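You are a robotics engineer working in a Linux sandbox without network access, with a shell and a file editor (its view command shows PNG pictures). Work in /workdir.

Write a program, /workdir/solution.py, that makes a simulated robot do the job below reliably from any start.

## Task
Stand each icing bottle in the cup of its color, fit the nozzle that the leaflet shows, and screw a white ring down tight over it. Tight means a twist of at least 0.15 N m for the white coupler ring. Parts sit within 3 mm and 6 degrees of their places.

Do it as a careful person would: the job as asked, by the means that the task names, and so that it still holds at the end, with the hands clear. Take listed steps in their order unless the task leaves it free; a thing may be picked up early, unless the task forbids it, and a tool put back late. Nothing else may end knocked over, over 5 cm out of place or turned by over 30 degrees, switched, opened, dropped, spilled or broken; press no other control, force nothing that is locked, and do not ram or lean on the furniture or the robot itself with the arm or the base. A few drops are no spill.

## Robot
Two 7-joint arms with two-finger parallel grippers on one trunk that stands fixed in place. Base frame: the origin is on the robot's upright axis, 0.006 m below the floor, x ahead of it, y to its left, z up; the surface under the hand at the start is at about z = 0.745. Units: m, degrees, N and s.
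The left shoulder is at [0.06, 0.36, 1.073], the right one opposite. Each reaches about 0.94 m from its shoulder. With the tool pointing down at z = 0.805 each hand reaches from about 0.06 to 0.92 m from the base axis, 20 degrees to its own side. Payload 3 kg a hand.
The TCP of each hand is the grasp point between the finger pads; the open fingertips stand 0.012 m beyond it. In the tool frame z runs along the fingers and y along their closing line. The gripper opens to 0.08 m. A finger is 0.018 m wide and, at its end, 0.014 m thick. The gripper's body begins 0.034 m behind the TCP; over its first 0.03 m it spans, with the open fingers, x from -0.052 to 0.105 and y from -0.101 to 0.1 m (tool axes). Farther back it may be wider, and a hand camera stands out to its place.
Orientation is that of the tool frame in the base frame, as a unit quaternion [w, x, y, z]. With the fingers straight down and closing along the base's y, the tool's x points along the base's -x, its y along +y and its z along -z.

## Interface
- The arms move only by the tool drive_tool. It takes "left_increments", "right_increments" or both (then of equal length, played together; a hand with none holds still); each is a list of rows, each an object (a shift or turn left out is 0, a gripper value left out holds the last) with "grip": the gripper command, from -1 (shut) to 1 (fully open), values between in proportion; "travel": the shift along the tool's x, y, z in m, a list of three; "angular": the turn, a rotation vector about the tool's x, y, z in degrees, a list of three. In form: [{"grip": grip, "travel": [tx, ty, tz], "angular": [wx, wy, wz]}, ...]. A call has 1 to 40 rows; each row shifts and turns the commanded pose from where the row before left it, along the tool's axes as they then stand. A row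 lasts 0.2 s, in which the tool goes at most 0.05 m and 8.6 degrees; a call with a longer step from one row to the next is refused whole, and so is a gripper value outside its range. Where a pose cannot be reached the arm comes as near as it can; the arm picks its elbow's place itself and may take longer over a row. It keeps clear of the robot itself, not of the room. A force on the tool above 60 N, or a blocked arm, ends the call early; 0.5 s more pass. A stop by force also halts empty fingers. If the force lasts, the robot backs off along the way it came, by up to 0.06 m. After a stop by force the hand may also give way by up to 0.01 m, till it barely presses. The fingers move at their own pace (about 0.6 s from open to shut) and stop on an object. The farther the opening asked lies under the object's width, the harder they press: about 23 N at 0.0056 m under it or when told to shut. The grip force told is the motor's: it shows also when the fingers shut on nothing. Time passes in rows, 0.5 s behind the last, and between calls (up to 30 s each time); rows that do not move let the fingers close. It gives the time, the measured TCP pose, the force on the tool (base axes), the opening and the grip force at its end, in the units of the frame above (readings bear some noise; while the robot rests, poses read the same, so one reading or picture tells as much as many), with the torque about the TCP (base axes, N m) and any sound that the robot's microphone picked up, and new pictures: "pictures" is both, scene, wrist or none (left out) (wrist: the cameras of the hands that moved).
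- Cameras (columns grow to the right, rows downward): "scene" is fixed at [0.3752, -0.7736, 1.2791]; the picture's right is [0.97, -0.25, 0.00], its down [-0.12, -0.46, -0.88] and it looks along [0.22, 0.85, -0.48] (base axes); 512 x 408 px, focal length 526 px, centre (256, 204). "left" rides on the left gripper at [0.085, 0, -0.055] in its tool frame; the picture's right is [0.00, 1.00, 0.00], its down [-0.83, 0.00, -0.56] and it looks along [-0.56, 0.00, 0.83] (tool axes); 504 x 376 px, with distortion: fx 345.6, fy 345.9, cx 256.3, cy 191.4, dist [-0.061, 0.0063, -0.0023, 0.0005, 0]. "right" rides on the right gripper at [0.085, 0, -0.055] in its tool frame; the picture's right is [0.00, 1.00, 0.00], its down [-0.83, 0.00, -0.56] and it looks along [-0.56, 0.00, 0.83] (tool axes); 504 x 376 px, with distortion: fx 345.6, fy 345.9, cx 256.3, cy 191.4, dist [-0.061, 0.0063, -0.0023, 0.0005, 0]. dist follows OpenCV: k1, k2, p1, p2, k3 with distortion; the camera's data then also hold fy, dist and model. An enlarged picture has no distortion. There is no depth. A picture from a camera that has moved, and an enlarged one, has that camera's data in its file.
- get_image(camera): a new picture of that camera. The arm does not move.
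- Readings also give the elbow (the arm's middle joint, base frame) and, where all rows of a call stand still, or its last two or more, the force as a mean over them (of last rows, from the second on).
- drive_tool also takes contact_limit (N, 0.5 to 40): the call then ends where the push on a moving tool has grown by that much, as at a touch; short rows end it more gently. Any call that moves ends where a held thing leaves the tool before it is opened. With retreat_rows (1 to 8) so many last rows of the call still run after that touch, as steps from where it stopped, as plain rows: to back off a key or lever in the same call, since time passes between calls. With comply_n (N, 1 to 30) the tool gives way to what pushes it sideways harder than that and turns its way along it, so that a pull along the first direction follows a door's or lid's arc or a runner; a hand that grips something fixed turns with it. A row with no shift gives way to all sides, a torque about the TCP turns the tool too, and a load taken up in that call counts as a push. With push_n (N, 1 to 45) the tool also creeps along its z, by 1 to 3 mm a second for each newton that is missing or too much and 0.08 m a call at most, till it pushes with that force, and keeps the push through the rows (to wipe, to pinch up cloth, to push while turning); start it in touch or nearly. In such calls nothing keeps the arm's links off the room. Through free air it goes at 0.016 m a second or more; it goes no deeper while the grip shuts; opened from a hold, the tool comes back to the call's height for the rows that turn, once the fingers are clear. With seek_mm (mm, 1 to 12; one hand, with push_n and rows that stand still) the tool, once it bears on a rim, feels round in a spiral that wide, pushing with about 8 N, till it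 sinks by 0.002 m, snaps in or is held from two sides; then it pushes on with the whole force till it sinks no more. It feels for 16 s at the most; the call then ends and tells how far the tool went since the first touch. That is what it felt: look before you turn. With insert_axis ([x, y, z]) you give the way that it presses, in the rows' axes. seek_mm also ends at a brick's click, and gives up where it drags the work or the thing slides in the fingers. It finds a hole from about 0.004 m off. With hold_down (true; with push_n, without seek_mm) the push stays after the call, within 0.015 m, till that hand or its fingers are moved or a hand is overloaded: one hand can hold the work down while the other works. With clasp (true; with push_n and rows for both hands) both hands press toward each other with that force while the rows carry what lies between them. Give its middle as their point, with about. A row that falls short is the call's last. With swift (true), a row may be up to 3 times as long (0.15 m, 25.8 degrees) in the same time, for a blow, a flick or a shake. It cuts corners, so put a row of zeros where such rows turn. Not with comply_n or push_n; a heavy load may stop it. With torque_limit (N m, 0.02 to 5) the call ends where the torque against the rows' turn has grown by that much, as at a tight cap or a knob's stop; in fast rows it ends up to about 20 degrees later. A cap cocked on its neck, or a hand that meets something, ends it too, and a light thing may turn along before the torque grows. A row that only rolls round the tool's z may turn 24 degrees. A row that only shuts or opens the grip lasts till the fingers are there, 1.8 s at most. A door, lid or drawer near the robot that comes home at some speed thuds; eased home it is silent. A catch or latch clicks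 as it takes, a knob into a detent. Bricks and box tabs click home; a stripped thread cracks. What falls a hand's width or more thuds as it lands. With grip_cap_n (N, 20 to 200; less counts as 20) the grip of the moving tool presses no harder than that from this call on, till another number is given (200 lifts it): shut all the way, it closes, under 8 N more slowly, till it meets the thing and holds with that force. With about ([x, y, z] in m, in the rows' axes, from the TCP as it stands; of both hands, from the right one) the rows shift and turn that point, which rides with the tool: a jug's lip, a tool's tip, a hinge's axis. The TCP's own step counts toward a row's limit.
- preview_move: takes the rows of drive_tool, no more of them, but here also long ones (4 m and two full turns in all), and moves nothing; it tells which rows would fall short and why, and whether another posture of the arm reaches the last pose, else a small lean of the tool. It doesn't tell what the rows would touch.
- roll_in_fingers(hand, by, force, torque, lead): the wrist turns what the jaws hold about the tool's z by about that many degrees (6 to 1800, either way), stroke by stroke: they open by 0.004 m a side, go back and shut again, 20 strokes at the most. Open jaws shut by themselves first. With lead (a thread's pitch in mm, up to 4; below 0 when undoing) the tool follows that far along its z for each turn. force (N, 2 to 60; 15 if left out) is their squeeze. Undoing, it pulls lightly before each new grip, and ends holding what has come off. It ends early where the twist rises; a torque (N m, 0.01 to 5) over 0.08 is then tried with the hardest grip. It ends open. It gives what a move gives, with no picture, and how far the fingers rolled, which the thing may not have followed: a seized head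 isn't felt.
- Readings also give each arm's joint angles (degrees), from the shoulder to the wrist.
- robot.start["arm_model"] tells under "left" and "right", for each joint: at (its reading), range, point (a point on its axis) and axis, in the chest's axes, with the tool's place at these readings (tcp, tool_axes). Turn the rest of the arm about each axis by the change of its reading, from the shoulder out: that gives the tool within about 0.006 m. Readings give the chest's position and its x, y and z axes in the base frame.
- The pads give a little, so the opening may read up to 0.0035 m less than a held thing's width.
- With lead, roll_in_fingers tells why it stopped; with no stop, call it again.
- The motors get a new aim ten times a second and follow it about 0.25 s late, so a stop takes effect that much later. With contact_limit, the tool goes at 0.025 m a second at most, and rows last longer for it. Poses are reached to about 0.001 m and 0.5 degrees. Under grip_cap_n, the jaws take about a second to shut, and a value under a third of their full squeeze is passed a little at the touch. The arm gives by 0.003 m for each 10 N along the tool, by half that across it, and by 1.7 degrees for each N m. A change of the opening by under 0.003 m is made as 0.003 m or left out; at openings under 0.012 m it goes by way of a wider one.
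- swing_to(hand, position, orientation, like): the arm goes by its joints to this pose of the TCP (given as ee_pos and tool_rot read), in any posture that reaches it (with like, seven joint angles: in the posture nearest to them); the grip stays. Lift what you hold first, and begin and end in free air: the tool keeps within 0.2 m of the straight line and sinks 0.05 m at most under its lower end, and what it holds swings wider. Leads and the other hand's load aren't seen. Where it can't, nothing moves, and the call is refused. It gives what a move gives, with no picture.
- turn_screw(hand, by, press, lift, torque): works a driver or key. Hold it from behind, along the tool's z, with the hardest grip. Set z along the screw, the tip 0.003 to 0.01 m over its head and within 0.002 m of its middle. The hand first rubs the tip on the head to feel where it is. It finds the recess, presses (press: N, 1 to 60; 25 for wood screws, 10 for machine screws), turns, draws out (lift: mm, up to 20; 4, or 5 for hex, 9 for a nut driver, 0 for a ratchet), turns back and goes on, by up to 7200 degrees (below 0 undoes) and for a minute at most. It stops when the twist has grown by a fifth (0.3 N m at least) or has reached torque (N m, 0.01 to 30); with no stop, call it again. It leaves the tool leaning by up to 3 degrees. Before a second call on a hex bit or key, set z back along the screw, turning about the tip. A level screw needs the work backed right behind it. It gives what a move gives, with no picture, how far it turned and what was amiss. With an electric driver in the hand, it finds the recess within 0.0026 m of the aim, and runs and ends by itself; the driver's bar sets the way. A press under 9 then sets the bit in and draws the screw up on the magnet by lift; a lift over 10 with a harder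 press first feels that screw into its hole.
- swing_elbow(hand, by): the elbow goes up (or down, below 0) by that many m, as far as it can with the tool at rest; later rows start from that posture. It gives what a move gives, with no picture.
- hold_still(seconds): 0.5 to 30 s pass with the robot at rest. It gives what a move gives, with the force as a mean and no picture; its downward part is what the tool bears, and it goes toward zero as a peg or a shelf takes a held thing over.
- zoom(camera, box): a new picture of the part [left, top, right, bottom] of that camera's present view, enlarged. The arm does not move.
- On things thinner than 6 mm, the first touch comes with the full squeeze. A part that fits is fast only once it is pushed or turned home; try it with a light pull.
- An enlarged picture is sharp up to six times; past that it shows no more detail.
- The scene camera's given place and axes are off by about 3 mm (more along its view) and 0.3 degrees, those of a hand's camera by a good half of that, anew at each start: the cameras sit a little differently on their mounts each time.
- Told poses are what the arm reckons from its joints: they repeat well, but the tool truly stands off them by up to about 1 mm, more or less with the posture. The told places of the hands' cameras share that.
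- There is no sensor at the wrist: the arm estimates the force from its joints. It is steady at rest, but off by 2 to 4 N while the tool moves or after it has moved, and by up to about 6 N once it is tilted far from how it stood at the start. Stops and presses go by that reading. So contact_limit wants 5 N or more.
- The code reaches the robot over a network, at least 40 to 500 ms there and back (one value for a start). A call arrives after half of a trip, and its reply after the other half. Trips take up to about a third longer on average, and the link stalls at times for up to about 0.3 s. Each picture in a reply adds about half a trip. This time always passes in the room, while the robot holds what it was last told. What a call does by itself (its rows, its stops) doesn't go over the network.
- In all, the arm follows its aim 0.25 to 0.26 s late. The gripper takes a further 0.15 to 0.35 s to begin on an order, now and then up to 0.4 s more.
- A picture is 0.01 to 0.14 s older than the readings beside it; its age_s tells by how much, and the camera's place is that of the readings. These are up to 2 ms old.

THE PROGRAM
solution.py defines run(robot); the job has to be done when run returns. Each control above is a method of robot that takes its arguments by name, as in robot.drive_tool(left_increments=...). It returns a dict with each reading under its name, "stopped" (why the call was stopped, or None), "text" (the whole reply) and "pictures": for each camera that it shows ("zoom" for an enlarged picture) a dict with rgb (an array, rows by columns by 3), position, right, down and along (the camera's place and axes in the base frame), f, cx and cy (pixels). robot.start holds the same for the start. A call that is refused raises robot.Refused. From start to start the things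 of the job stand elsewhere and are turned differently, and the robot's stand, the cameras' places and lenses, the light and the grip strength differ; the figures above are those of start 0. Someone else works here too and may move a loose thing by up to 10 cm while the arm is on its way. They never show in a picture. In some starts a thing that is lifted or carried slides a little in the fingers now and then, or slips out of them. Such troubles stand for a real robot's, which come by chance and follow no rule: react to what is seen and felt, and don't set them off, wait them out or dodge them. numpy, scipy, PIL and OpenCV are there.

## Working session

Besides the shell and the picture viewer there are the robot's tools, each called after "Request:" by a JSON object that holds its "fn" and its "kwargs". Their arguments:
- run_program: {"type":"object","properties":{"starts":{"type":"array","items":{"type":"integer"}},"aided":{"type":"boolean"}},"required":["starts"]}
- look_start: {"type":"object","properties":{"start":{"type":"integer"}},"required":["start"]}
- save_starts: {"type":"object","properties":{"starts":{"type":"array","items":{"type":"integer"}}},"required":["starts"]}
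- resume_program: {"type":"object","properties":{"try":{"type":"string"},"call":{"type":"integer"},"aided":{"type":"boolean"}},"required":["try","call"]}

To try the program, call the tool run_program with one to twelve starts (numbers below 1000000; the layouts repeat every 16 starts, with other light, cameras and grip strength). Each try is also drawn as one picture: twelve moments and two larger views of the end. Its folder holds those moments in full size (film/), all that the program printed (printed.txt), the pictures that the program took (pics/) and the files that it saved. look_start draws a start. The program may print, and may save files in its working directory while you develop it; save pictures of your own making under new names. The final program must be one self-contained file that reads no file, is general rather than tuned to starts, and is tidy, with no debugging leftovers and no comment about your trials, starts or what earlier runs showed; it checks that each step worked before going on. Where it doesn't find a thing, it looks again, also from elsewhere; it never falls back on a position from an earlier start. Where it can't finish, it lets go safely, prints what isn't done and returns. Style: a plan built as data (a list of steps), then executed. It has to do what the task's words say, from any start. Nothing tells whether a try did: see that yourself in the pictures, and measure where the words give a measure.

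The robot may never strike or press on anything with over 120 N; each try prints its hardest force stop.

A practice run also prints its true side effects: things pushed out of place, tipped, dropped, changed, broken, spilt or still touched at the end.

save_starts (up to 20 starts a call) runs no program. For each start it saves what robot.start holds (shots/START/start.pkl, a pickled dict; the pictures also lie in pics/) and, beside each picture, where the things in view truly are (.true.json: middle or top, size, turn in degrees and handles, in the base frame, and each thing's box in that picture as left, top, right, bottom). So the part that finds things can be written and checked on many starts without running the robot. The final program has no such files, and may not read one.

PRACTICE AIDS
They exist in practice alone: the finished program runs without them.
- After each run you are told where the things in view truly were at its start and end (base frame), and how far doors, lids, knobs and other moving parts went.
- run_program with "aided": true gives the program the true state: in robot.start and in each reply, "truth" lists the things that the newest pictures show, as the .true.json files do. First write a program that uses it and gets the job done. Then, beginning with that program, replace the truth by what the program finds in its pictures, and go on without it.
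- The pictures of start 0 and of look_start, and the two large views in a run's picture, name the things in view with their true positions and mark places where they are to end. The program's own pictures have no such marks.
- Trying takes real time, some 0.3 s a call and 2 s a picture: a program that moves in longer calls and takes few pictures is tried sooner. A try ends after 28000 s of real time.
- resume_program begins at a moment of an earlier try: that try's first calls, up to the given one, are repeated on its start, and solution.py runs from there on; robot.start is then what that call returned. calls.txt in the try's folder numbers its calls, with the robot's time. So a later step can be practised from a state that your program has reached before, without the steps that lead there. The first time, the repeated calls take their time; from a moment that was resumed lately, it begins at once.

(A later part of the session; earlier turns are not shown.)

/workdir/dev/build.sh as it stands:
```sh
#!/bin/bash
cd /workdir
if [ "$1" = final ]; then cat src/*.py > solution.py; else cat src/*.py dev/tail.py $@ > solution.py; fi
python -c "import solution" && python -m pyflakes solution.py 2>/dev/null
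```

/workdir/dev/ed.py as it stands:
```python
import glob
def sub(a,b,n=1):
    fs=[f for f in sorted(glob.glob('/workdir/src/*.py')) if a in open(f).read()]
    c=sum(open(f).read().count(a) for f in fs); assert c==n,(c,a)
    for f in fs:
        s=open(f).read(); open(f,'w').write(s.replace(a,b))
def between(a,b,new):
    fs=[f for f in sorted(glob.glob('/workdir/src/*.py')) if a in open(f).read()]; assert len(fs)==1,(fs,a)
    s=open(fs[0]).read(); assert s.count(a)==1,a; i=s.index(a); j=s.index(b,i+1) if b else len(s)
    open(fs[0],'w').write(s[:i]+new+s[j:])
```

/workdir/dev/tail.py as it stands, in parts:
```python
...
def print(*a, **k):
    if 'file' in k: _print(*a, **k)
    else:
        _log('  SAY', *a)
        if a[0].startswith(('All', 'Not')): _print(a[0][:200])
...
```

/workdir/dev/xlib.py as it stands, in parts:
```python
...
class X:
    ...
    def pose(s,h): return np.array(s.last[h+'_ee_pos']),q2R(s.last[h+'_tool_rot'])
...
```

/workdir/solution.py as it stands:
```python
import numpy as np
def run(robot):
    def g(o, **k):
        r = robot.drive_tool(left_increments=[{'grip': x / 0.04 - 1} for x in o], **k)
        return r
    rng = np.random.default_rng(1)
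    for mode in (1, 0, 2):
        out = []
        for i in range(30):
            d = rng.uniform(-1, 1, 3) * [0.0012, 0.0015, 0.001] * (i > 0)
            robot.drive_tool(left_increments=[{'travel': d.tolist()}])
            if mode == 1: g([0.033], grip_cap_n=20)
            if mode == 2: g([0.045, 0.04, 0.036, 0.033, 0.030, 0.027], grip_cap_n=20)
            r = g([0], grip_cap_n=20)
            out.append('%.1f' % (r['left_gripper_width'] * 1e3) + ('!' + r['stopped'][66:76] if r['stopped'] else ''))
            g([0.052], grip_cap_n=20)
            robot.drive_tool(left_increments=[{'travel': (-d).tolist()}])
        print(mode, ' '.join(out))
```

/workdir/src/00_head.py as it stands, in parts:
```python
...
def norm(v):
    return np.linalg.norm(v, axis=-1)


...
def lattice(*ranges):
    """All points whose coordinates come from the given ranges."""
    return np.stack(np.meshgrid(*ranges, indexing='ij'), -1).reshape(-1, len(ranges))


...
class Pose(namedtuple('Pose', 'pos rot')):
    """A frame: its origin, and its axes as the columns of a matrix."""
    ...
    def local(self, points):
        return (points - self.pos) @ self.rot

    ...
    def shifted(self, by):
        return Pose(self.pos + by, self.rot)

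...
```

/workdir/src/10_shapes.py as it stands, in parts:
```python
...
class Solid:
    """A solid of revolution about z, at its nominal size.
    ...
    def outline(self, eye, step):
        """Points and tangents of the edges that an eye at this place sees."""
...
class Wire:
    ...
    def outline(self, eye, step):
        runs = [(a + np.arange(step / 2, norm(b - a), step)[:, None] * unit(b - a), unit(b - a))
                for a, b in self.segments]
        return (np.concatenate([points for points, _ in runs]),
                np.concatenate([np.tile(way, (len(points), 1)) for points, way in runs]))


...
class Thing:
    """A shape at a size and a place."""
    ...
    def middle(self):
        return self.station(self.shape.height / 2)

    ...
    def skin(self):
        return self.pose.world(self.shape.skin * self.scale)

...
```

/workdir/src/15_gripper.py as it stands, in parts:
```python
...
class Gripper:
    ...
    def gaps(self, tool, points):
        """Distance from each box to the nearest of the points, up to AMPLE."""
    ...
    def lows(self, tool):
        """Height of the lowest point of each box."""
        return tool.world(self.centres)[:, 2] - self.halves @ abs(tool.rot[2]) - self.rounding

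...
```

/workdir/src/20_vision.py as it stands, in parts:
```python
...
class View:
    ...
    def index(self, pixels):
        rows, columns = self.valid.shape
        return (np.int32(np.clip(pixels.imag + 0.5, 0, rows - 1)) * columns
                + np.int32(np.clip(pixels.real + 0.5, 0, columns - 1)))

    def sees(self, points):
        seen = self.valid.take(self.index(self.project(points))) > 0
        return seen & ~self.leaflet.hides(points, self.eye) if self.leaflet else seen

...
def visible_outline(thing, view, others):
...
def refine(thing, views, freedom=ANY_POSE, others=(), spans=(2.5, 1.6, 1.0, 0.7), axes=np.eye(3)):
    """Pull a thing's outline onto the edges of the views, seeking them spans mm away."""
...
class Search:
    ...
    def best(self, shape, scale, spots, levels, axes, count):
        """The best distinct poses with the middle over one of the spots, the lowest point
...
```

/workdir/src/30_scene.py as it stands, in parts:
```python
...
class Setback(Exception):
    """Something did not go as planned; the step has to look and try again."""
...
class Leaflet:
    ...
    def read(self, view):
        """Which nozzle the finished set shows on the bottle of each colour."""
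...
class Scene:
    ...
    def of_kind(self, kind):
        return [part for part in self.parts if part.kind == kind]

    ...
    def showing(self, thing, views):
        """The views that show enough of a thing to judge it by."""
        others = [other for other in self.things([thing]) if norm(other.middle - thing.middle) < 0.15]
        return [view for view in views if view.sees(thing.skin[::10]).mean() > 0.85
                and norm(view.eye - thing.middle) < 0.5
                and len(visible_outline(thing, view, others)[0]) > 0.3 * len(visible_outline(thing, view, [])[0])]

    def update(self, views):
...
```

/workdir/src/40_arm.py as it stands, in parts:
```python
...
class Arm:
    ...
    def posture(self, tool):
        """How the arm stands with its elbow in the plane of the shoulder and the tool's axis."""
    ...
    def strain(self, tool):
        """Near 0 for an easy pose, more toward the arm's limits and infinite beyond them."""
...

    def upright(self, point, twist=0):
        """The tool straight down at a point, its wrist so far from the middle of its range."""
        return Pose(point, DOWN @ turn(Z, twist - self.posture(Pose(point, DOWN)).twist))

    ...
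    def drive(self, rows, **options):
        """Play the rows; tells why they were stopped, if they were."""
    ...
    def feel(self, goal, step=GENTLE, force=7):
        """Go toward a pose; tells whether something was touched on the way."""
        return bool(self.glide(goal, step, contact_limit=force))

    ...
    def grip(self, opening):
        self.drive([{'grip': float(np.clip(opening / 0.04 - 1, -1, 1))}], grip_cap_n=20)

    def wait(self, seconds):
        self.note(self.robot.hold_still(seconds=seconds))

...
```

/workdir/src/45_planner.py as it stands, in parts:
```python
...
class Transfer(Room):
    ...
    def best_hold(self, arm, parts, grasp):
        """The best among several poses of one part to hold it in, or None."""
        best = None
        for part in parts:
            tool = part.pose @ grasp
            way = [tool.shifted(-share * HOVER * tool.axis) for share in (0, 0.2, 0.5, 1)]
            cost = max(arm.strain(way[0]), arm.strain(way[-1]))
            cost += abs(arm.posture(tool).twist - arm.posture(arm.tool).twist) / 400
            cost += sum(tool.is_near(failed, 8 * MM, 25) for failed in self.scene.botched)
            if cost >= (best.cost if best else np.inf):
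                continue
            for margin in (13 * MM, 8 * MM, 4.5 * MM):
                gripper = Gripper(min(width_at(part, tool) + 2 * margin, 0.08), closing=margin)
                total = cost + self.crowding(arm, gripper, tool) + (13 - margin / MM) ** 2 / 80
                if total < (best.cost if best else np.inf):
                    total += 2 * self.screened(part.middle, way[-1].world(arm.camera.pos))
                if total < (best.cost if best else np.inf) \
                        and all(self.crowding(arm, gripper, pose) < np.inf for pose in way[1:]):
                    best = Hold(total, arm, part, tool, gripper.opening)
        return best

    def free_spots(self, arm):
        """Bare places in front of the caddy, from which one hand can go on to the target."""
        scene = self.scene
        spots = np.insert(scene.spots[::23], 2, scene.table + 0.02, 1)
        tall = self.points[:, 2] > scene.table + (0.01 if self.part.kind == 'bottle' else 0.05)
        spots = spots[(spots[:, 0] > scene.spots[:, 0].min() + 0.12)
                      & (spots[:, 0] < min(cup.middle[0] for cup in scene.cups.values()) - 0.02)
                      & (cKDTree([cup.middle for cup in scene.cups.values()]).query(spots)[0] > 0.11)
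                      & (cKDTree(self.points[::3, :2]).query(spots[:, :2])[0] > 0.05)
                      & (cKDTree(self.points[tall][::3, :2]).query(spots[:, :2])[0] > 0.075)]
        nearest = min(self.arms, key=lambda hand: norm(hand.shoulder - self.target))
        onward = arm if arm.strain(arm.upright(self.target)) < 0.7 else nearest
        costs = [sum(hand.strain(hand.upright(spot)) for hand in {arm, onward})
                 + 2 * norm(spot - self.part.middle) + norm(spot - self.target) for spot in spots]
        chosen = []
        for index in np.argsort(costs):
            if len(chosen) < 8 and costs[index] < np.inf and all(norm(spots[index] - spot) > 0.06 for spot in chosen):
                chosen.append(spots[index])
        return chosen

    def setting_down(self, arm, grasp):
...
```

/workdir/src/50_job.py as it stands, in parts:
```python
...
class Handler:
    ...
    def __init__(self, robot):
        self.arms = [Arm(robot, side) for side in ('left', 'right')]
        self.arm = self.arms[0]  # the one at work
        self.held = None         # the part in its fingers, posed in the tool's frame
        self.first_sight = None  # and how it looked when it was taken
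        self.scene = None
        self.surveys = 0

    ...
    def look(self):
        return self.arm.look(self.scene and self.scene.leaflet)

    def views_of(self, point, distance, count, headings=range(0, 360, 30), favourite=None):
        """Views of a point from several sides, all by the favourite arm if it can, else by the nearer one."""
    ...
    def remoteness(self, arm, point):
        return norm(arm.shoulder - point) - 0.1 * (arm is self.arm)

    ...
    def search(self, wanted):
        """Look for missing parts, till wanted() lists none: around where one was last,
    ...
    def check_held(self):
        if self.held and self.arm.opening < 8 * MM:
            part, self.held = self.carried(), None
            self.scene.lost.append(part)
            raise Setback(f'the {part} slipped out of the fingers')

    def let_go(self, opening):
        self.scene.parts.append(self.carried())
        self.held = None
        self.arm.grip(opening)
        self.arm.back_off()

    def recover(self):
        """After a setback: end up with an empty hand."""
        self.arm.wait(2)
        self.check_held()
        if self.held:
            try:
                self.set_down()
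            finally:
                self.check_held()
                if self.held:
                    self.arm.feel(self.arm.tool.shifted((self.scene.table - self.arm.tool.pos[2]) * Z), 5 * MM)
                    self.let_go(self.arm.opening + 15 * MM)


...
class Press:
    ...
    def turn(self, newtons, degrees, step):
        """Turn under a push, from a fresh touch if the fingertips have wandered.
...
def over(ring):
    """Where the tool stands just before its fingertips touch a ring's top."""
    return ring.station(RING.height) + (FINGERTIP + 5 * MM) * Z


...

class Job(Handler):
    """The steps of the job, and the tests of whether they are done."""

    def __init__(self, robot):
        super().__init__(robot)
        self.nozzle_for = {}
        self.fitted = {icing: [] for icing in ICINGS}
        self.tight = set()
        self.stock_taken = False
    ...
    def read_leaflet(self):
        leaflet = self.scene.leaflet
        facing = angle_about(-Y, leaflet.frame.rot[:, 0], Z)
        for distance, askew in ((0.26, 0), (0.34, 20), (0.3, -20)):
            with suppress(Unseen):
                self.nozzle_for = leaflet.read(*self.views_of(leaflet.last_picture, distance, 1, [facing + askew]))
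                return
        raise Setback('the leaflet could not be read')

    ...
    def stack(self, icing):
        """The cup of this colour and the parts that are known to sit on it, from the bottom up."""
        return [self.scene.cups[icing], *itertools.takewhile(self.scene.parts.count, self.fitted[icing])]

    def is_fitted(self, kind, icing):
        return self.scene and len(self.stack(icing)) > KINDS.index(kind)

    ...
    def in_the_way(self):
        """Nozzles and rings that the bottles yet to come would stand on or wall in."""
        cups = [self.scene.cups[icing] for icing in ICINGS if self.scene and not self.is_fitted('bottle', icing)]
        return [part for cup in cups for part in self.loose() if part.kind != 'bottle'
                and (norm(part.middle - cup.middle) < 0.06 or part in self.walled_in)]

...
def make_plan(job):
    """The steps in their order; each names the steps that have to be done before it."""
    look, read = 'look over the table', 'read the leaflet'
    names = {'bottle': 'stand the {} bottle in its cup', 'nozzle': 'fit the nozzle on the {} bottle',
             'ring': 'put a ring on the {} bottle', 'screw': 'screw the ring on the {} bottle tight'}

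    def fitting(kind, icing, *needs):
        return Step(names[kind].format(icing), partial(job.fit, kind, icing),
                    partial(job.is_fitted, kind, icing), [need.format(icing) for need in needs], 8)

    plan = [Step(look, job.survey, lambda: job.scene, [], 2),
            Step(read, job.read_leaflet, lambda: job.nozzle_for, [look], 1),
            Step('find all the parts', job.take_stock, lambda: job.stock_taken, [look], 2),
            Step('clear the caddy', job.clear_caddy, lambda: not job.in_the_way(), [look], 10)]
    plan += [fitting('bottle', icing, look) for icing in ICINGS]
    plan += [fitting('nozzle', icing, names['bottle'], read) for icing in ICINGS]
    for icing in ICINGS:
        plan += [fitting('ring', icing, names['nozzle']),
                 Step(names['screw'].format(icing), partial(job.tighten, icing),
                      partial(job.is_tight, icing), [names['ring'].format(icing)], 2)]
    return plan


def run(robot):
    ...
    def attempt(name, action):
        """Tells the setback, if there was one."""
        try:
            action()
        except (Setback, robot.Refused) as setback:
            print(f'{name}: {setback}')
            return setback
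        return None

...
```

```bash
cd /workdir/dev; python - <<'E'
from ed import *
sub("""        self.drive([{'grip': float(np.clip(opening / 0.04 - 1, -1, 1))}], grip_cap_n=20)
""",'''        """Open or shut the fingers.  A stop halts them, so the order is then given again."""
        for _ in range(3):
            if not self.drive([{'grip': float(np.clip(opening / 0.04 - 1, -1, 1))}], grip_cap_n=20):
                return
''')
sub("""            self.scene.lost.append(part)
            raise Setback(f'the {part} slipped""","""            self.scene.lost.append(part)
            self.arm.grip(20 * MM)
            raise Setback(f'the {part} slipped""")
sub("""        return [self.scene.cups[icing], *itertools.takewhile(self.scene.parts.count, self.fitted[icing])]
""","""        parts = itertools.takewhile(lambda part: part in self.scene.parts, self.fitted[icing])
        return [self.scene.cups[icing], *parts]
""")
sub("for distance, askew in ((0.26, 0), (0.34, 20), (0.3, -20)):","for distance, askew in ((0.26, 0), (0.34, 20), (0.3, -20), (0.38, 0), (0.22, 10)):")
E
cd ..; cat src/10_shapes.py; sed -n 110,300p src/20_vision.py; cat src/*.py | awk 'length>110{n++; print NR": "$0} END{print n}'
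```

```text
# -------------------------------------------------------------------------- shapes

class Solid:
    """A solid of revolution about z, at its nominal size.

    outer and inner list (radius, height) in mm from the base up; a third entry marks a
    circle that shows as an edge even where it is no part of the silhouette.  coat gives
    the heights between which the outside has the colour that the thing is named for.
    """

    def __init__(self, name, coat, outer, inner=()):
        self.name = name
        corners = list(outer) + list(inner[::-1] or [(0, outer[-1][1]), (0, 0)])
        self.corners = np.array([c[:2] for c in corners]) * MM
        self.marked = np.array([len(c) > 2 for c in corners])
        self.outer = self.corners[:len(outer)]
        self.inner = self.corners[len(outer):][::-1]
        self.radius, self.height = self.corners.max(0)
        self.reach = np.hypot(self.radius, self.height / 2)
        self.sides = np.roll(self.corners, -1, 0) - self.corners
        self.normals = unit(self.sides[:, ::-1] * [1, -1])
        self.skin = np.concatenate([
            self.circle(*(corner + share * side), 2.5 * MM)[0]
            for corner, side in zip(self.corners, self.sides)
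            for share in spaced(0, 1, 2.5 * MM / norm(side))[:-1]])
        self.coat = np.concatenate([self.circle(self.radius_at(z), z, 2.5 * MM)[0]
                                    for z in spaced(*coat, 2.5) * MM])

    @staticmethod
    def circle(radius, height, step):
        """Points of a circle about z, and their outward directions."""
        a = np.linspace(0, 2 * np.pi, int(2 * np.pi * radius / step) + 1, endpoint=False)
        out = np.stack([np.cos(a), np.sin(a), 0 * a], -1)
        return radius * out + height * Z, out

    def radius_at(self, height):
        return np.interp(height, self.outer[:, 1], self.outer[:, 0])

    def droop(self, axes):
        """How far the lowest point lies below the middle, for each direction of the axis."""
        r, z = self.corners.T
        return (norm(axes[..., :2])[..., None] * r - axes[..., 2:] * (z - self.height / 2)).max(-1)

    def contains(self, points, slack=0.25 * MM):
        r, z = np.hypot(points[..., 0], points[..., 1]), points[..., 2]
        return ((z > slack) & (z < self.height - slack)
                & (r < self.radius_at(z) - slack)
                & (r > np.interp(z, self.inner[:, 1], self.inner[:, 0]) + slack))

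    def hides(self, points, eye):
        """Which of the points the solid screens from the eye."""
        rays = unit(eye - points)
        gap = self.height / 2 * Z - points
        nearest = np.sum(gap * rays, -1)
        close = norm(gap - nearest[:, None] * rays) < self.reach
        along = nearest[close, None] + np.linspace(-self.reach, self.reach, 40)
        probes = points[close, None] + along[..., None] * rays[close, None]
        close[close] = (self.contains(probes) & (along > 0)).any(1)
        return close

    def outline(self, eye, step):
        """Points and tangents of the edges that an eye at this place sees."""
        points, tangents = [], []
        bearing, off_axis = np.arctan2(eye[1], eye[0]), np.hypot(eye[0], eye[1])
        for i, ((r, z), (nr, nz), side) in enumerate(zip(self.corners, self.normals, self.sides)):
            rim, out = self.circle(r, z, step)
            sight = np.stack([np.sum((eye - rim) * out, -1), eye[2] - rim[:, 2]], -1)
            before, after = sight @ self.normals[i - 1] > 0, sight @ self.normals[i] > 0
            convex = self.normals[i - 1] @ side < 0
            shown = (before | after if convex else before & after) if self.marked[i] \
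                else (before != after) & convex
            shown &= r > 0
            points.append(rim[shown])
            tangents.append(out[shown][:, [1, 0, 2]] * [-1, 1, 0])
            graze = nr * r + nz * (z - eye[2])
            if nr > 0 and abs(graze) < nr * off_axis:
                stations = (r, z) + np.arange(step / 2, norm(side), step)[:, None] * unit(side)
                for a in bearing + np.arccos(graze / (nr * off_axis)) * np.array([-1, 1]):
                    plane = np.array([[np.cos(a), np.sin(a), 0], Z])
                    points.append(stations @ plane)
                    tangents.append(np.tile(unit(side) @ plane, (len(stations), 1)))
        points, tangents = np.concatenate(points), np.concatenate(tangents)
        seen = ~self.hides(points, eye)
        return points[seen], tangents[seen]


class Wire:
    """Straight edges, given by their ends in mm, that are always in sight."""
    height = 0.0

    def __init__(self, segments):
        self.segments = np.array(segments) * MM
        self.reach = norm(self.segments).max()

    def outline(self, eye, step):
        runs = [(a + np.arange(step / 2, norm(b - a), step)[:, None] * unit(b - a), unit(b - a))
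                for a, b in self.segments]
        return (np.concatenate([points for points, _ in runs]),
                np.concatenate([np.tile(way, (len(points), 1)) for points, way in runs]))


def nozzle_solid(tip, mouth):
    return Solid('nozzle', (5, 32), [(15.1, 0), (15.1, 1.2), (12.9, 1.21), (12.9, 12), (tip, 42)],
                 [(12, 0, 'edge'), (11, 11), (1, 13), (1, 41.99), mouth])


BOTTLE = Solid('bottle', (20, 59), [(23.5, 0), (25, 2), (25, 55.5), (14.9, 63.3, 'edge'), (15.6, 66),
                                    (15.7, 76.3), (9.55, 76.31), (9.55, 82.5), (8, 86.2), (6.8, 86.3, 'edge')])
RING = Solid('ring', (2, 15), [(20.85, 0), (20.85, 16, 'edge')],
             [(16.4, 0, 'edge'), (16.4, 13), (13.4, 13.01, 'edge'), (13.4, 16, 'edge')])
CUP = Solid('cup', (8, 15), [(26.3, 0), (26.31, 5.99), (31, 6, 'edge'), (31, 17, 'edge'), (30.6, 19.5)],
            [(26.2, 0, 'edge'), (26.2, 17, 'edge'), (28.4, 19.5)])
NOZZLES = {'blue': nozzle_solid(5.8, (4.5, 42)),
           'gold': nozzle_solid(6.8, (5.5, 42, 'edge')),
           'silver': nozzle_solid(4.4, (3.6, 42, 'edge'))}
ICINGS = ('pink', 'yellow', 'green')
SHAPES = {'bottle': dict.fromkeys(ICINGS, BOTTLE), 'ring': {'white': RING}, 'nozzle': NOZZLES}


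@dataclass(eq=False)
class Thing:
    """A shape at a size and a place."""
    shape: object
    scale: float
    pose: Pose
    colour: str = ''
    match: float = 0.0    # how well the pictures bore that out
    seated: bool = False  # it has been put in its place, and so stands upright
    fast: bool = False    # it cannot leave its place

    def __str__(self):
        return f'{self.colour} {self.shape.name}'

    @property
    def kind(self):
        return self.shape.name

    @property
    def middle(self):
        return self.station(self.shape.height / 2)

    @property
    def tilt(self):
        return angle(self.pose.axis, Z)

    @property
    def bottom(self):
        return self.middle[2] - self.shape.droop(self.pose.axis) * self.scale

    @property
    def skin(self):
        return self.pose.world(self.shape.skin * self.scale)

    def station(self, height):
        """The point of the axis at this nominal height."""
        return self.pose.pos + self.pose.axis * height * self.scale

    def placed(self, middle, rot):
        return replace(self, pose=Pose(middle - rot[:, 2] * self.shape.height * self.scale / 2, rot))

    def overlaps(self, other):
        """Whether both could be sightings of the same thing."""
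        return self.kind == other.kind and norm(self.middle - other.middle) < 15 * MM

    def nominal(self, points):
        return self.pose.local(points) / self.scale

    def contains(self, points, slack):
        return self.shape.contains(self.nominal(points), slack)

    def hides(self, points, eye):
        return self.shape.hides(self.nominal(points), self.nominal(eye))

    def outline(self, eye, step):
        points, tangents = self.shape.outline(self.nominal(eye), step)
        return self.pose.world(points * self.scale), tangents @ self.pose.rot.T


        best = np.arange(len(pixels)), (merit * mid ** 0.3).argmax(1)
        return place[best], merit[best]


def visible_outline(thing, view, others):
    step = max(2.5 * view.grain(thing.middle), 1.2 * MM)
    points, tangents = thing.outline(view.eye, step)
    seen = view.sees(points)
    for other in others:
        seen[seen] = ~other.hides(points[seen], view.eye)
    return points[seen], tangents[seen]


# Colours, as log(red / green) + 1j * log(blue / green).
PALETTE = {'pink': 0.37 + 0.15j, 'yellow': 0.04 - 0.85j, 'green': -0.58 - 0.45j, 'white': -0.08 - 0.06j,
           'gold': -0.12 - 0.74j, 'silver': -0.22 - 0.05j, 'blue': -0.57 + 0.34j}


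def chroma(rgb):
    red, green, blue = np.moveaxis(np.log(rgb + 10), -1, 0)
    return red - green + 1j * (blue - green)


def nearest_colour(tint, names):
    return min(names, key=lambda name: abs(PALETTE[name] - tint))


def tint_of(thing, views, others=()):
    """The chroma of a thing's coat."""
    coat, colours = thing.pose.world(thing.shape.coat * thing.scale), [np.zeros((1, 3))]
    for view in views:
        seen = view.sees(coat)
        for screen in [thing, *others]:
            seen[seen] = ~screen.hides(coat[seen], view.eye)
        colours.append(view.rgb.reshape(-1, 3)[np.unique(view.index(view.project(coat[seen])))])
    return chroma(np.median(np.concatenate(colours), 0))


# How far a fit may go: shifts (mm), turns (degrees) and size (percent).
ANY_POSE = (20, 20, 20, 30, 30, 30, 0)
UPRIGHT = (20, 20, 20, 0, 0, 0, 0)
LEVEL = (20, 20, 0, 0, 0, 0, 0)
ANY_SIZE = (20, 20, 20, 0, 0, 0, 5)


def refine(thing, views, freedom=ANY_POSE, others=(), spans=(2.5, 1.6, 1.0, 0.7), axes=np.eye(3)):
    """Pull a thing's outline onto the edges of the views, seeking them spans mm away."""
    thing = replace(thing, match=0.0)
    allowed = np.array(freedom) * np.repeat([MM, np.radians(1), 0.01], [3, 3, 1])
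    others = [o for o in others if norm(o.middle - thing.middle) < 0.15]
    moved = np.zeros(7)
    for span in spans:
        outlines = [(view, *visible_outline(thing, view, others)) for view in views]
        outlines = [(view, thing.nominal(points), tangents @ thing.pose.rot)
                    for view, points, tangents in outlines if len(points) > 8]
        if not outlines:
            return replace(thing, match=0.0)
        for _ in range(2):
            rows, offsets, merits = [], [], []
            for view, points, tangents in outlines:
                points, tiny = thing.pose.world(points * thing.scale), 1e-5
                pixels = view.project(points)
                normals = 1j * (view.project(points + tiny * tangents @ thing.pose.rot.T) - pixels)
                normals /= abs(normals) + 1e-12
                rates = view.project(points[:, None] + tiny * np.eye(3)) - pixels[:, None]
                rates = (rates * np.conj(normals[:, None])).real / tiny
                lever = points - thing.middle
                rows.append(np.c_[rates @ axes, np.cross(lever, rates) @ axes, np.sum(lever * rates, 1)])
                offset, merit = view.nearest_edges(
                    pixels, normals, max(span * MM / view.grain(thing.middle), 0.8))
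                offsets.append(offset)
                merits.append(merit)
            rows, offsets, merits = map(np.concatenate, (rows, offsets, merits))
            rows = rows * allowed
            weighted = rows.T * merits * 0.2
            step = np.linalg.solve(weighted @ rows + np.eye(7), weighted @ offsets - moved)
            moved += step
            step *= allowed
            middle = thing.middle + axes @ step[:3]
            rot = Rotation.from_rotvec(axes @ step[3:6]).as_matrix() @ thing.pose.rot
            thing.scale *= 1 + step[6]
            thing.pose = Pose(middle - rot[:, 2] * thing.scale * thing.shape.height / 2, rot)
            thing.match = merits.sum() / (len(merits) + 8)
    return thing


class Search:
    """Scores many poses of a shape at once against the edges that known things leave over."""
    POINTS = 48
    templates = {}

    def __init__(self, views, known, near):
        self.views, self.fields, self.free = views, [], []
        for view in views:
            blur = max(1.5 * MM / view.grain(near), 1.3)
            free = view.valid & ~view.cover(known)
            field = cv2.GaussianBlur(view.edges * free[..., None], (0, 0), blur)
            field = as_complex(field) * blur * np.sqrt(2 * np.pi)
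            self.fields.append(np.complex64(field / np.maximum(abs(field), 1)))
            self.free.append(free)

    @classmethod
    def template(cls, shape):
        """Flat outlines of a shape (points, squared normals), seen 0 to 180 degrees off its axis."""
        if shape not in cls.templates:
            outlines = []
            for off_axis in np.arange(2.5, 180, 5):
                frame = Pose(shape.height / 2 * Z, turn(Y, off_axis))
                points, tangents = shape.outline(frame.world(0.3 * Z), 0.7 * MM)
                ends = frame.local(np.stack([points, points + 1e-4 * tangents]))
                flat, ahead = as_complex(ends) * 0.3 / (0.3 - ends[..., 2])
                length = np.cumsum(abs(ahead - flat))
                picks = np.searchsorted(length, (np.arange(cls.POINTS) + 0.5) / cls.POINTS * length[-1])
                way = (ahead - flat)[picks]
                outlines.append((flat[picks], -(way / abs(way)) ** 2))
            cls.templates[shape] = np.complex64(outlines)
        return cls.templates[shape]

    def busy(self, middles, reach):
        """Which places have edges around them in most views that show them."""
        votes = np.zeros(len(middles))
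        for view, field, free in zip(self.views, self.fields, self.free):
            at = view.index(view.project(middles))
            size = int(2 * reach / np.median(view.grain(middles))) | 1
            amount = cv2.blur(abs(field), (size, size)).take(at)
            votes += view.sees(middles) * free.take(at) * np.where(amount > 0.07, 1, -2)
        return votes > 0

    def scores(self, shape, scale, middles, axes):
        total, counted = np.zeros(len(middles)), np.zeros(len(middles))
        for view, field, free in zip(self.views, self.fields, self.free):
            seen = view.sees(middles)
            sight, pixels = unit(view.eye - middles[seen]), view.project(middles[seen])
            facing = np.sum(sight * axes[seen], -1)
            across = unit(facing[:, None] * sight - axes[seen] + 1e-9)
            zoom = (view.project(middles[seen] + MM * across) - pixels) / MM
            outline = self.template(shape)[np.int32(np.degrees(np.arccos(0.9999 * facing)) / 5)]
            at = view.index(np.complex64(pixels)[:, None] + np.complex64(zoom * scale)[:, None] * outline[:, 0])
            agreement = (field.take(at) * np.conj(outline[:, 1])).mean(1)
            total[seen] += (agreement * np.conj(zoom / (abs(zoom) + 1e-9)) ** 2).real
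            counted[seen] += free.take(at).mean(1)
        return total / (counted + 0.5)

    def best(self, shape, scale, spots, levels, axes, count):
        """The best distinct poses with the middle over one of the spots, the lowest point
        on one of the levels and one of the axes."""
        rise = np.mean(levels) + shape.droop(axes).mean()
        spots = spots[self.busy(np.c_[spots, np.full(len(spots), rise)], shape.reach)]
        spot, level, way = lattice(*(np.arange(len(a)) for a in (spots, levels, axes))).T
        middles = np.c_[spots[spot], np.array(levels)[level] + scale * shape.droop(axes)[way]]
        axes = axes[way]
        scores = np.concatenate([[]] + [self.scores(shape, scale, middles[i:i + 5000], axes[i:i + 5000])
                                        for i in range(0, len(middles), 5000)])
        found, left = [], np.argsort(-scores)[:30000]
        while len(left) and len(found) < count and scores[left[0]] > 0.12:
            middle, axis = middles[left[0]], axes[left[0]]
            pose = Pose(middle - axis * scale * shape.height / 2, swing(Z, axis))
            found.append(Thing(shape, scale, pose, match=scores[left[0]]))
            left = left[(norm(middles[left] - middle) > 0.5 * shape.reach) | (axes[left] @ axis < 0.8)]
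        return found


def directions(*tilts):
    """Directions at these angles from straight up, some 15 degrees apart all round."""
    return np.concatenate([Solid.circle(np.sin(tilt), np.cos(tilt), np.radians(15))[0]
                           for tilt in np.radians(tilts)])


STANDING = directions(0)
RESTING = {'bottle': directions(0, 90), 'nozzle': directions(0, 15, 102), 'ring': directions(0, 15, 90, 180)}
ANY_AXIS = directions(*range(0, 181, 15))


201:                                     (15.7, 76.3), (9.55, 76.31), (9.55, 82.5), (8, 86.2), (6.8, 86.3, 'edge')])
308:         points = points[:, (points[2] < FINGERTIP + AMPLE) & (abs(points[0]) < 0.14) & (abs(points[1]) < 0.13)]
575:             at = view.index(np.complex64(pixels)[:, None] + np.complex64(zoom * scale)[:, None] * outline[:, 0])
744:         found = [refine(cup, views, LEVEL) for cup in search.best(CUP, self.scale, spots, [floor], STANDING, 8)]
746:                 if 0.065 < norm(a.middle - b.middle) < 0.12 and norm(a.middle + c.middle - 2 * b.middle) < 0.008]
809:         self.fixtures += [peg + [*(board.middle + share * length)[:2], self.table] for share in (-0.32, 0, 0.32)]
866:             return np.concatenate([around[:0]] + [part.middle[:2] + around for part in self.of_kind('bottle')])
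900:                 and len(visible_outline(thing, view, others)[0]) > 0.3 * len(visible_outline(thing, view, [])[0])]
952:         fingers = max((refine(Thing(edges, 1, self.tool.shifted(seed * MM)), [view], UPRIGHT, spans=(1.5, 0.8, 0.3))
1009:         count = int(max(norm(goal.pos - start.pos) / step, np.hypot(np.degrees(tip.magnitude()), roll) / 8.4)) + 1
1011:                      Rotation.from_rotvec(share * tip.as_rotvec()).as_matrix() @ start.rot @ turn(Z, share * roll))
1126:         return np.minimum(self.tree.query(points, distance_upper_bound=0.1)[0], points[:, 2] - self.scene.table)
1148:             return (gripper.gaps(tool, self.points).min() >= AMPLE and gripper.lows(tool).min() > table + AMPLE
1162:         for heading, (slope, farther) in itertools.product(headings, lattice((56, 44, 68, 34), (0, 0.04, 0.1))):
1167:                 options.append((cost + abs(arm.posture(tool).twist - arm.posture(arm.tool).twist) / 400, heading, tool))
1224:             if len(chosen) < 8 and costs[index] < np.inf and all(norm(spots[index] - spot) > 0.06 for spot in chosen):
1411:         in_hand = Pose(self.arm.tool.local(hold.part.pose.pos) * (X + Z), hold.tool.rot.T @ hold.part.pose.rot)
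1519:                     self.arm.feel(self.arm.tool.shifted((self.scene.table - self.arm.tool.pos[2]) * Z), 5 * MM)
1630: SEATS = {'bottle': 0, 'nozzle': 77 * MM, 'ring': 75 * MM}  # nominal heights over the cup's floor, as first put on
1651:                 self.nozzle_for = leaflet.read(*self.views_of(leaflet.last_picture, distance, 1, [facing + askew]))
1685:         cups = [self.scene.cups[icing] for icing in ICINGS if self.scene and not self.is_fitted('bottle', icing)]
1697:         """Move a part toward its seat, or first a neighbour that blocks it; tells whether that could be done."""
1750:         arm = min(self.arms, key=lambda arm: arm.strain(arm.upright(over(ring))) + self.remoteness(arm, ring.middle))
23
```

```bash
cd /workdir/dev; python - <<'E'
from ed import *
between("BOTTLE = Solid(","RING = Solid(","""BOTTLE = Solid('bottle', (20, 59),
               [(23.5, 0), (25, 2), (25, 55.5), (14.9, 63.3, 'edge'), (15.6, 66),
                (15.7, 76.3), (9.55, 76.31), (9.55, 82.5), (8, 86.2), (6.8, 86.3, 'edge')])
""")
sub("""        points = points[:, (points[2] < FINGERTIP + AMPLE) & (abs(points[0]) < 0.14) & (abs(points[1]) < 0.13)]
""","""        x, y, z = points
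        points = points[:, (abs(x) < 0.14) & (abs(y) < 0.13) & (z < FINGERTIP + AMPLE)]
""")
sub("""            at = view.index(np.complex64(pixels)[:, None] + np.complex64(zoom * scale)[:, None] * outline[:, 0])
""","""            around = np.complex64(zoom * scale)[:, None] * outline[:, 0]
            at = view.index(np.complex64(pixels)[:, None] + around)
""")
sub("""        found = [refine(cup, views, LEVEL) for cup in search.best(CUP, self.scale, spots, [floor], STANDING, 8)]
""","""        guesses = search.best(CUP, self.scale, spots, [floor], STANDING, 8)
        found = [refine(cup, views, LEVEL) for cup in guesses]
""")
sub("""                if 0.065 < norm(a.middle - b.middle) < 0.12 and norm(a.middle + c.middle - 2 * b.middle) < 0.008]
""","""                if 0.065 < norm(a.middle - b.middle) < 0.12
                and norm(a.middle + c.middle - 2 * b.middle) < 8 * MM]
""")
sub("""        self.fixtures += [peg + [*(board.middle + share * length)[:2], self.table] for share in (-0.32, 0, 0.32)]
""","""        foot = np.append(board.middle[:2], self.table)
        self.fixtures += [peg + foot + share * length for share in (-0.32, 0, 0.32)]
""")
sub("""            return np.concatenate([around[:0]] + [part.middle[:2] + around for part in self.of_kind('bottle')])
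""","""            return np.reshape([bottle.middle[:2] + around for bottle in self.of_kind('bottle')], (-1, 2))
""")
sub("""        return [view for view in views if view.sees(thing.skin[::10]).mean() > 0.85
                and norm(view.eye - thing.middle) < 0.5
                and len(visible_outline(thing, view, others)[0]) > 0.3 * len(visible_outline(thing, view, [])[0])]
""","""
        def extent(view, screens):
            return len(visible_outline(thing, view, screens)[0])

        return [view for view in views if view.sees(thing.skin[::10]).mean() > 0.85
                and norm(view.eye - thing.middle) < 0.5 and extent(view, others) > 0.3 * extent(view, [])]
""")
sub("""        fingers = max((refine(Thing(edges, 1, self.tool.shifted(seed * MM)), [view], UPRIGHT, spans=(1.5, 0.8, 0.3))
                       for seed in lattice([-2, 2], [-2, 2], [-4, 0, 4])), key=lambda fit: fit.match)
""","""        seeds = [Thing(edges, 1, self.tool.shifted(by * MM)) for by in lattice([-2, 2], [-2, 2], [-4, 0, 4])]
        fits = [refine(seed, [view], UPRIGHT, spans=(1.5, 0.8, 0.3)) for seed in seeds]
        fingers = max(fits, key=lambda fit: fit.match)
""")
sub("""        count = int(max(norm(goal.pos - start.pos) / step, np.hypot(np.degrees(tip.magnitude()), roll) / 8.4)) + 1
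        return [Pose(start.pos + share * (goal.pos - start.pos),
                     Rotation.from_rotvec(share * tip.as_rotvec()).as_matrix() @ start.rot @ turn(Z, share * roll))
                for share in np.linspace(0, 1, count + 1)]
""","""        shift, lean = goal.pos - start.pos, tip.as_rotvec(degrees=True)
        count = int(max(norm(shift) / step, np.hypot(norm(lean), roll) / 8.4)) + 1
        return [Pose(start.pos + share * shift, turn(lean, share) @ start.rot @ turn(Z, share * roll))
                for share in np.linspace(0, 1, count + 1)]
""")
sub("""        return np.minimum(self.tree.query(points, distance_upper_bound=0.1)[0], points[:, 2] - self.scene.table)
""","""        to_things, _ = self.tree.query(points, distance_upper_bound=0.1)
        return np.minimum(to_things, points[:, 2] - self.scene.table)
""")
sub("""            return (gripper.gaps(tool, self.points).min() >= AMPLE and gripper.lows(tool).min() > table + AMPLE
""","""            return (gripper.gaps(tool, self.points).min() >= AMPLE
                    and gripper.lows(tool).min() > table + AMPLE
""")
sub("""        for heading, (slope, farther) in itertools.product(headings, lattice((56, 44, 68, 34), (0, 0.04, 0.1))):
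""","""        for heading, slope, farther in itertools.product(headings, (56, 44, 68, 34), (0, 0.04, 0.1)):
""")
sub("options.append((cost + abs(arm.posture(tool).twist - arm.posture(arm.tool).twist) / 400, heading, tool))",
    "options.append((cost + arm.winding(tool), heading, tool))")
sub("""            cost = max(arm.strain(way[0]), arm.strain(way[-1]))
            cost += abs(arm.posture(tool).twist - arm.posture(arm.tool).twist) / 400
""","""            cost = max(arm.strain(way[0]), arm.strain(way[-1])) + arm.winding(tool)
""")
sub("""    def upright(self, point, twist=0):""",'''    def winding(self, tool):
        """A small cost for how far the wrist has to turn from where it is now."""
        return abs(self.posture(tool).twist - self.posture(self.tool).twist) / 400

    def upright(self, point, twist=0):''')
sub("""        for index in np.argsort(costs):
            if len(chosen) < 8 and costs[index] < np.inf and all(norm(spots[index] - spot) > 0.06 for spot in chosen):
                chosen.append(spots[index])
        return chosen
""","""        for index in np.argsort(costs):
            if costs[index] < np.inf and all(norm(spots[index] - spot) > 0.06 for spot in chosen):
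                chosen.append(spots[index])
        return chosen[:8]
""")
sub("""        in_hand = Pose(self.arm.tool.local(hold.part.pose.pos) * (X + Z), hold.tool.rot.T @ hold.part.pose.rot)
""","""        centred = self.arm.tool.local(hold.part.pose.pos) * (X + Z)
        in_hand = Pose(centred, hold.tool.rot.T @ hold.part.pose.rot)
""")
sub("""        self.arm.wait(2)
        self.check_held()
""","""        arm = self.arm
        arm.wait(2)
        self.check_held()
""")
sub("""                    self.arm.feel(self.arm.tool.shifted((self.scene.table - self.arm.tool.pos[2]) * Z), 5 * MM)
                    self.let_go(self.arm.opening + 15 * MM)
""","""                    arm.feel(arm.tool.shifted((self.scene.table - arm.tool.pos[2]) * Z), 5 * MM)
                    self.let_go(arm.opening + 15 * MM)
""")
between("SEATS = {","class Job(","""# Nominal heights over the cup's floor at which the parts are put on, and how far off its axis they may look.
SEATS = {'bottle': 0, 'nozzle': 77 * MM, 'ring': 75 * MM}
PLAY = {'bottle': 4.5 * MM, 'nozzle': 3.5 * MM, 'ring': 2.5 * MM}
RING_RUN = 8 * MM  # how far a ring screws down from there


""")
sub("""                self.nozzle_for = leaflet.read(*self.views_of(leaflet.last_picture, distance, 1, [facing + askew]))
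""","""                view, = self.views_of(leaflet.last_picture, distance, 1, [facing + askew])
                self.nozzle_for = leaflet.read(view)
""")
sub("""        cups = [self.scene.cups[icing] for icing in ICINGS if self.scene and not self.is_fitted('bottle', icing)]
""","""        cups = [self.scene.cups[icing] for icing in ICINGS if not self.is_fitted('bottle', icing)]
""")
sub("lambda: not job.in_the_way(), [look], 10)]","lambda: job.scene and not job.in_the_way(), [look], 10)]")
sub('''"""Move a part toward its seat, or first a neighbour that blocks it; tells whether that could be done."""''',
    '''"""Move a part toward its seat, or first a neighbour that blocks it; tells whether either moved."""''')
sub("""        arm = min(self.arms, key=lambda arm: arm.strain(arm.upright(over(ring))) + self.remoteness(arm, ring.middle))
""","""        arm = min(self.arms,
                  key=lambda arm: arm.strain(arm.upright(over(ring))) + self.remoteness(arm, ring.middle))
""")
sub('''        """Tells the setback, if there was one."""''','''        """Tells the setback, if there was one; pictures that make no sense count as one."""''')
sub("except (Setback, robot.Refused) as setback:","except (Setback, robot.Refused, ValueError, IndexError, cv2.error) as setback:")
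E
cd ..; dev/build.sh final; awk 'length>110{n++; print NR": "$0} END{print n}' solution.py; python -m pyflakes solution.py; python - <<'E'
import re,ast
s=open('/workdir/solution.py').read(); t=ast.parse(s)
names=set()
for n in ast.walk(t):
    if isinstance(n,(ast.FunctionDef,ast.ClassDef)): names.add(n.name)
    if isinstance(n,ast.Name) and isinstance(n.ctx,ast.Store): names.add(n.id)
    if isinstance(n,ast.Attribute) and isinstance(n.ctx,ast.Store): names.add(n.attr)
    if isinstance(n,ast.arg): names.add(n.arg)
print([n for n in names if len(re.findall(r'\b'+n+r'\b',s))<2])
E
grep -n -i "start [0-9]\|trial\|earlier\|debug\|open(" solution.py
```

```text
['failure', '__exit__', '__str__', '__matmul__', '__enter__']
python3.13: No module named pyflakes
```

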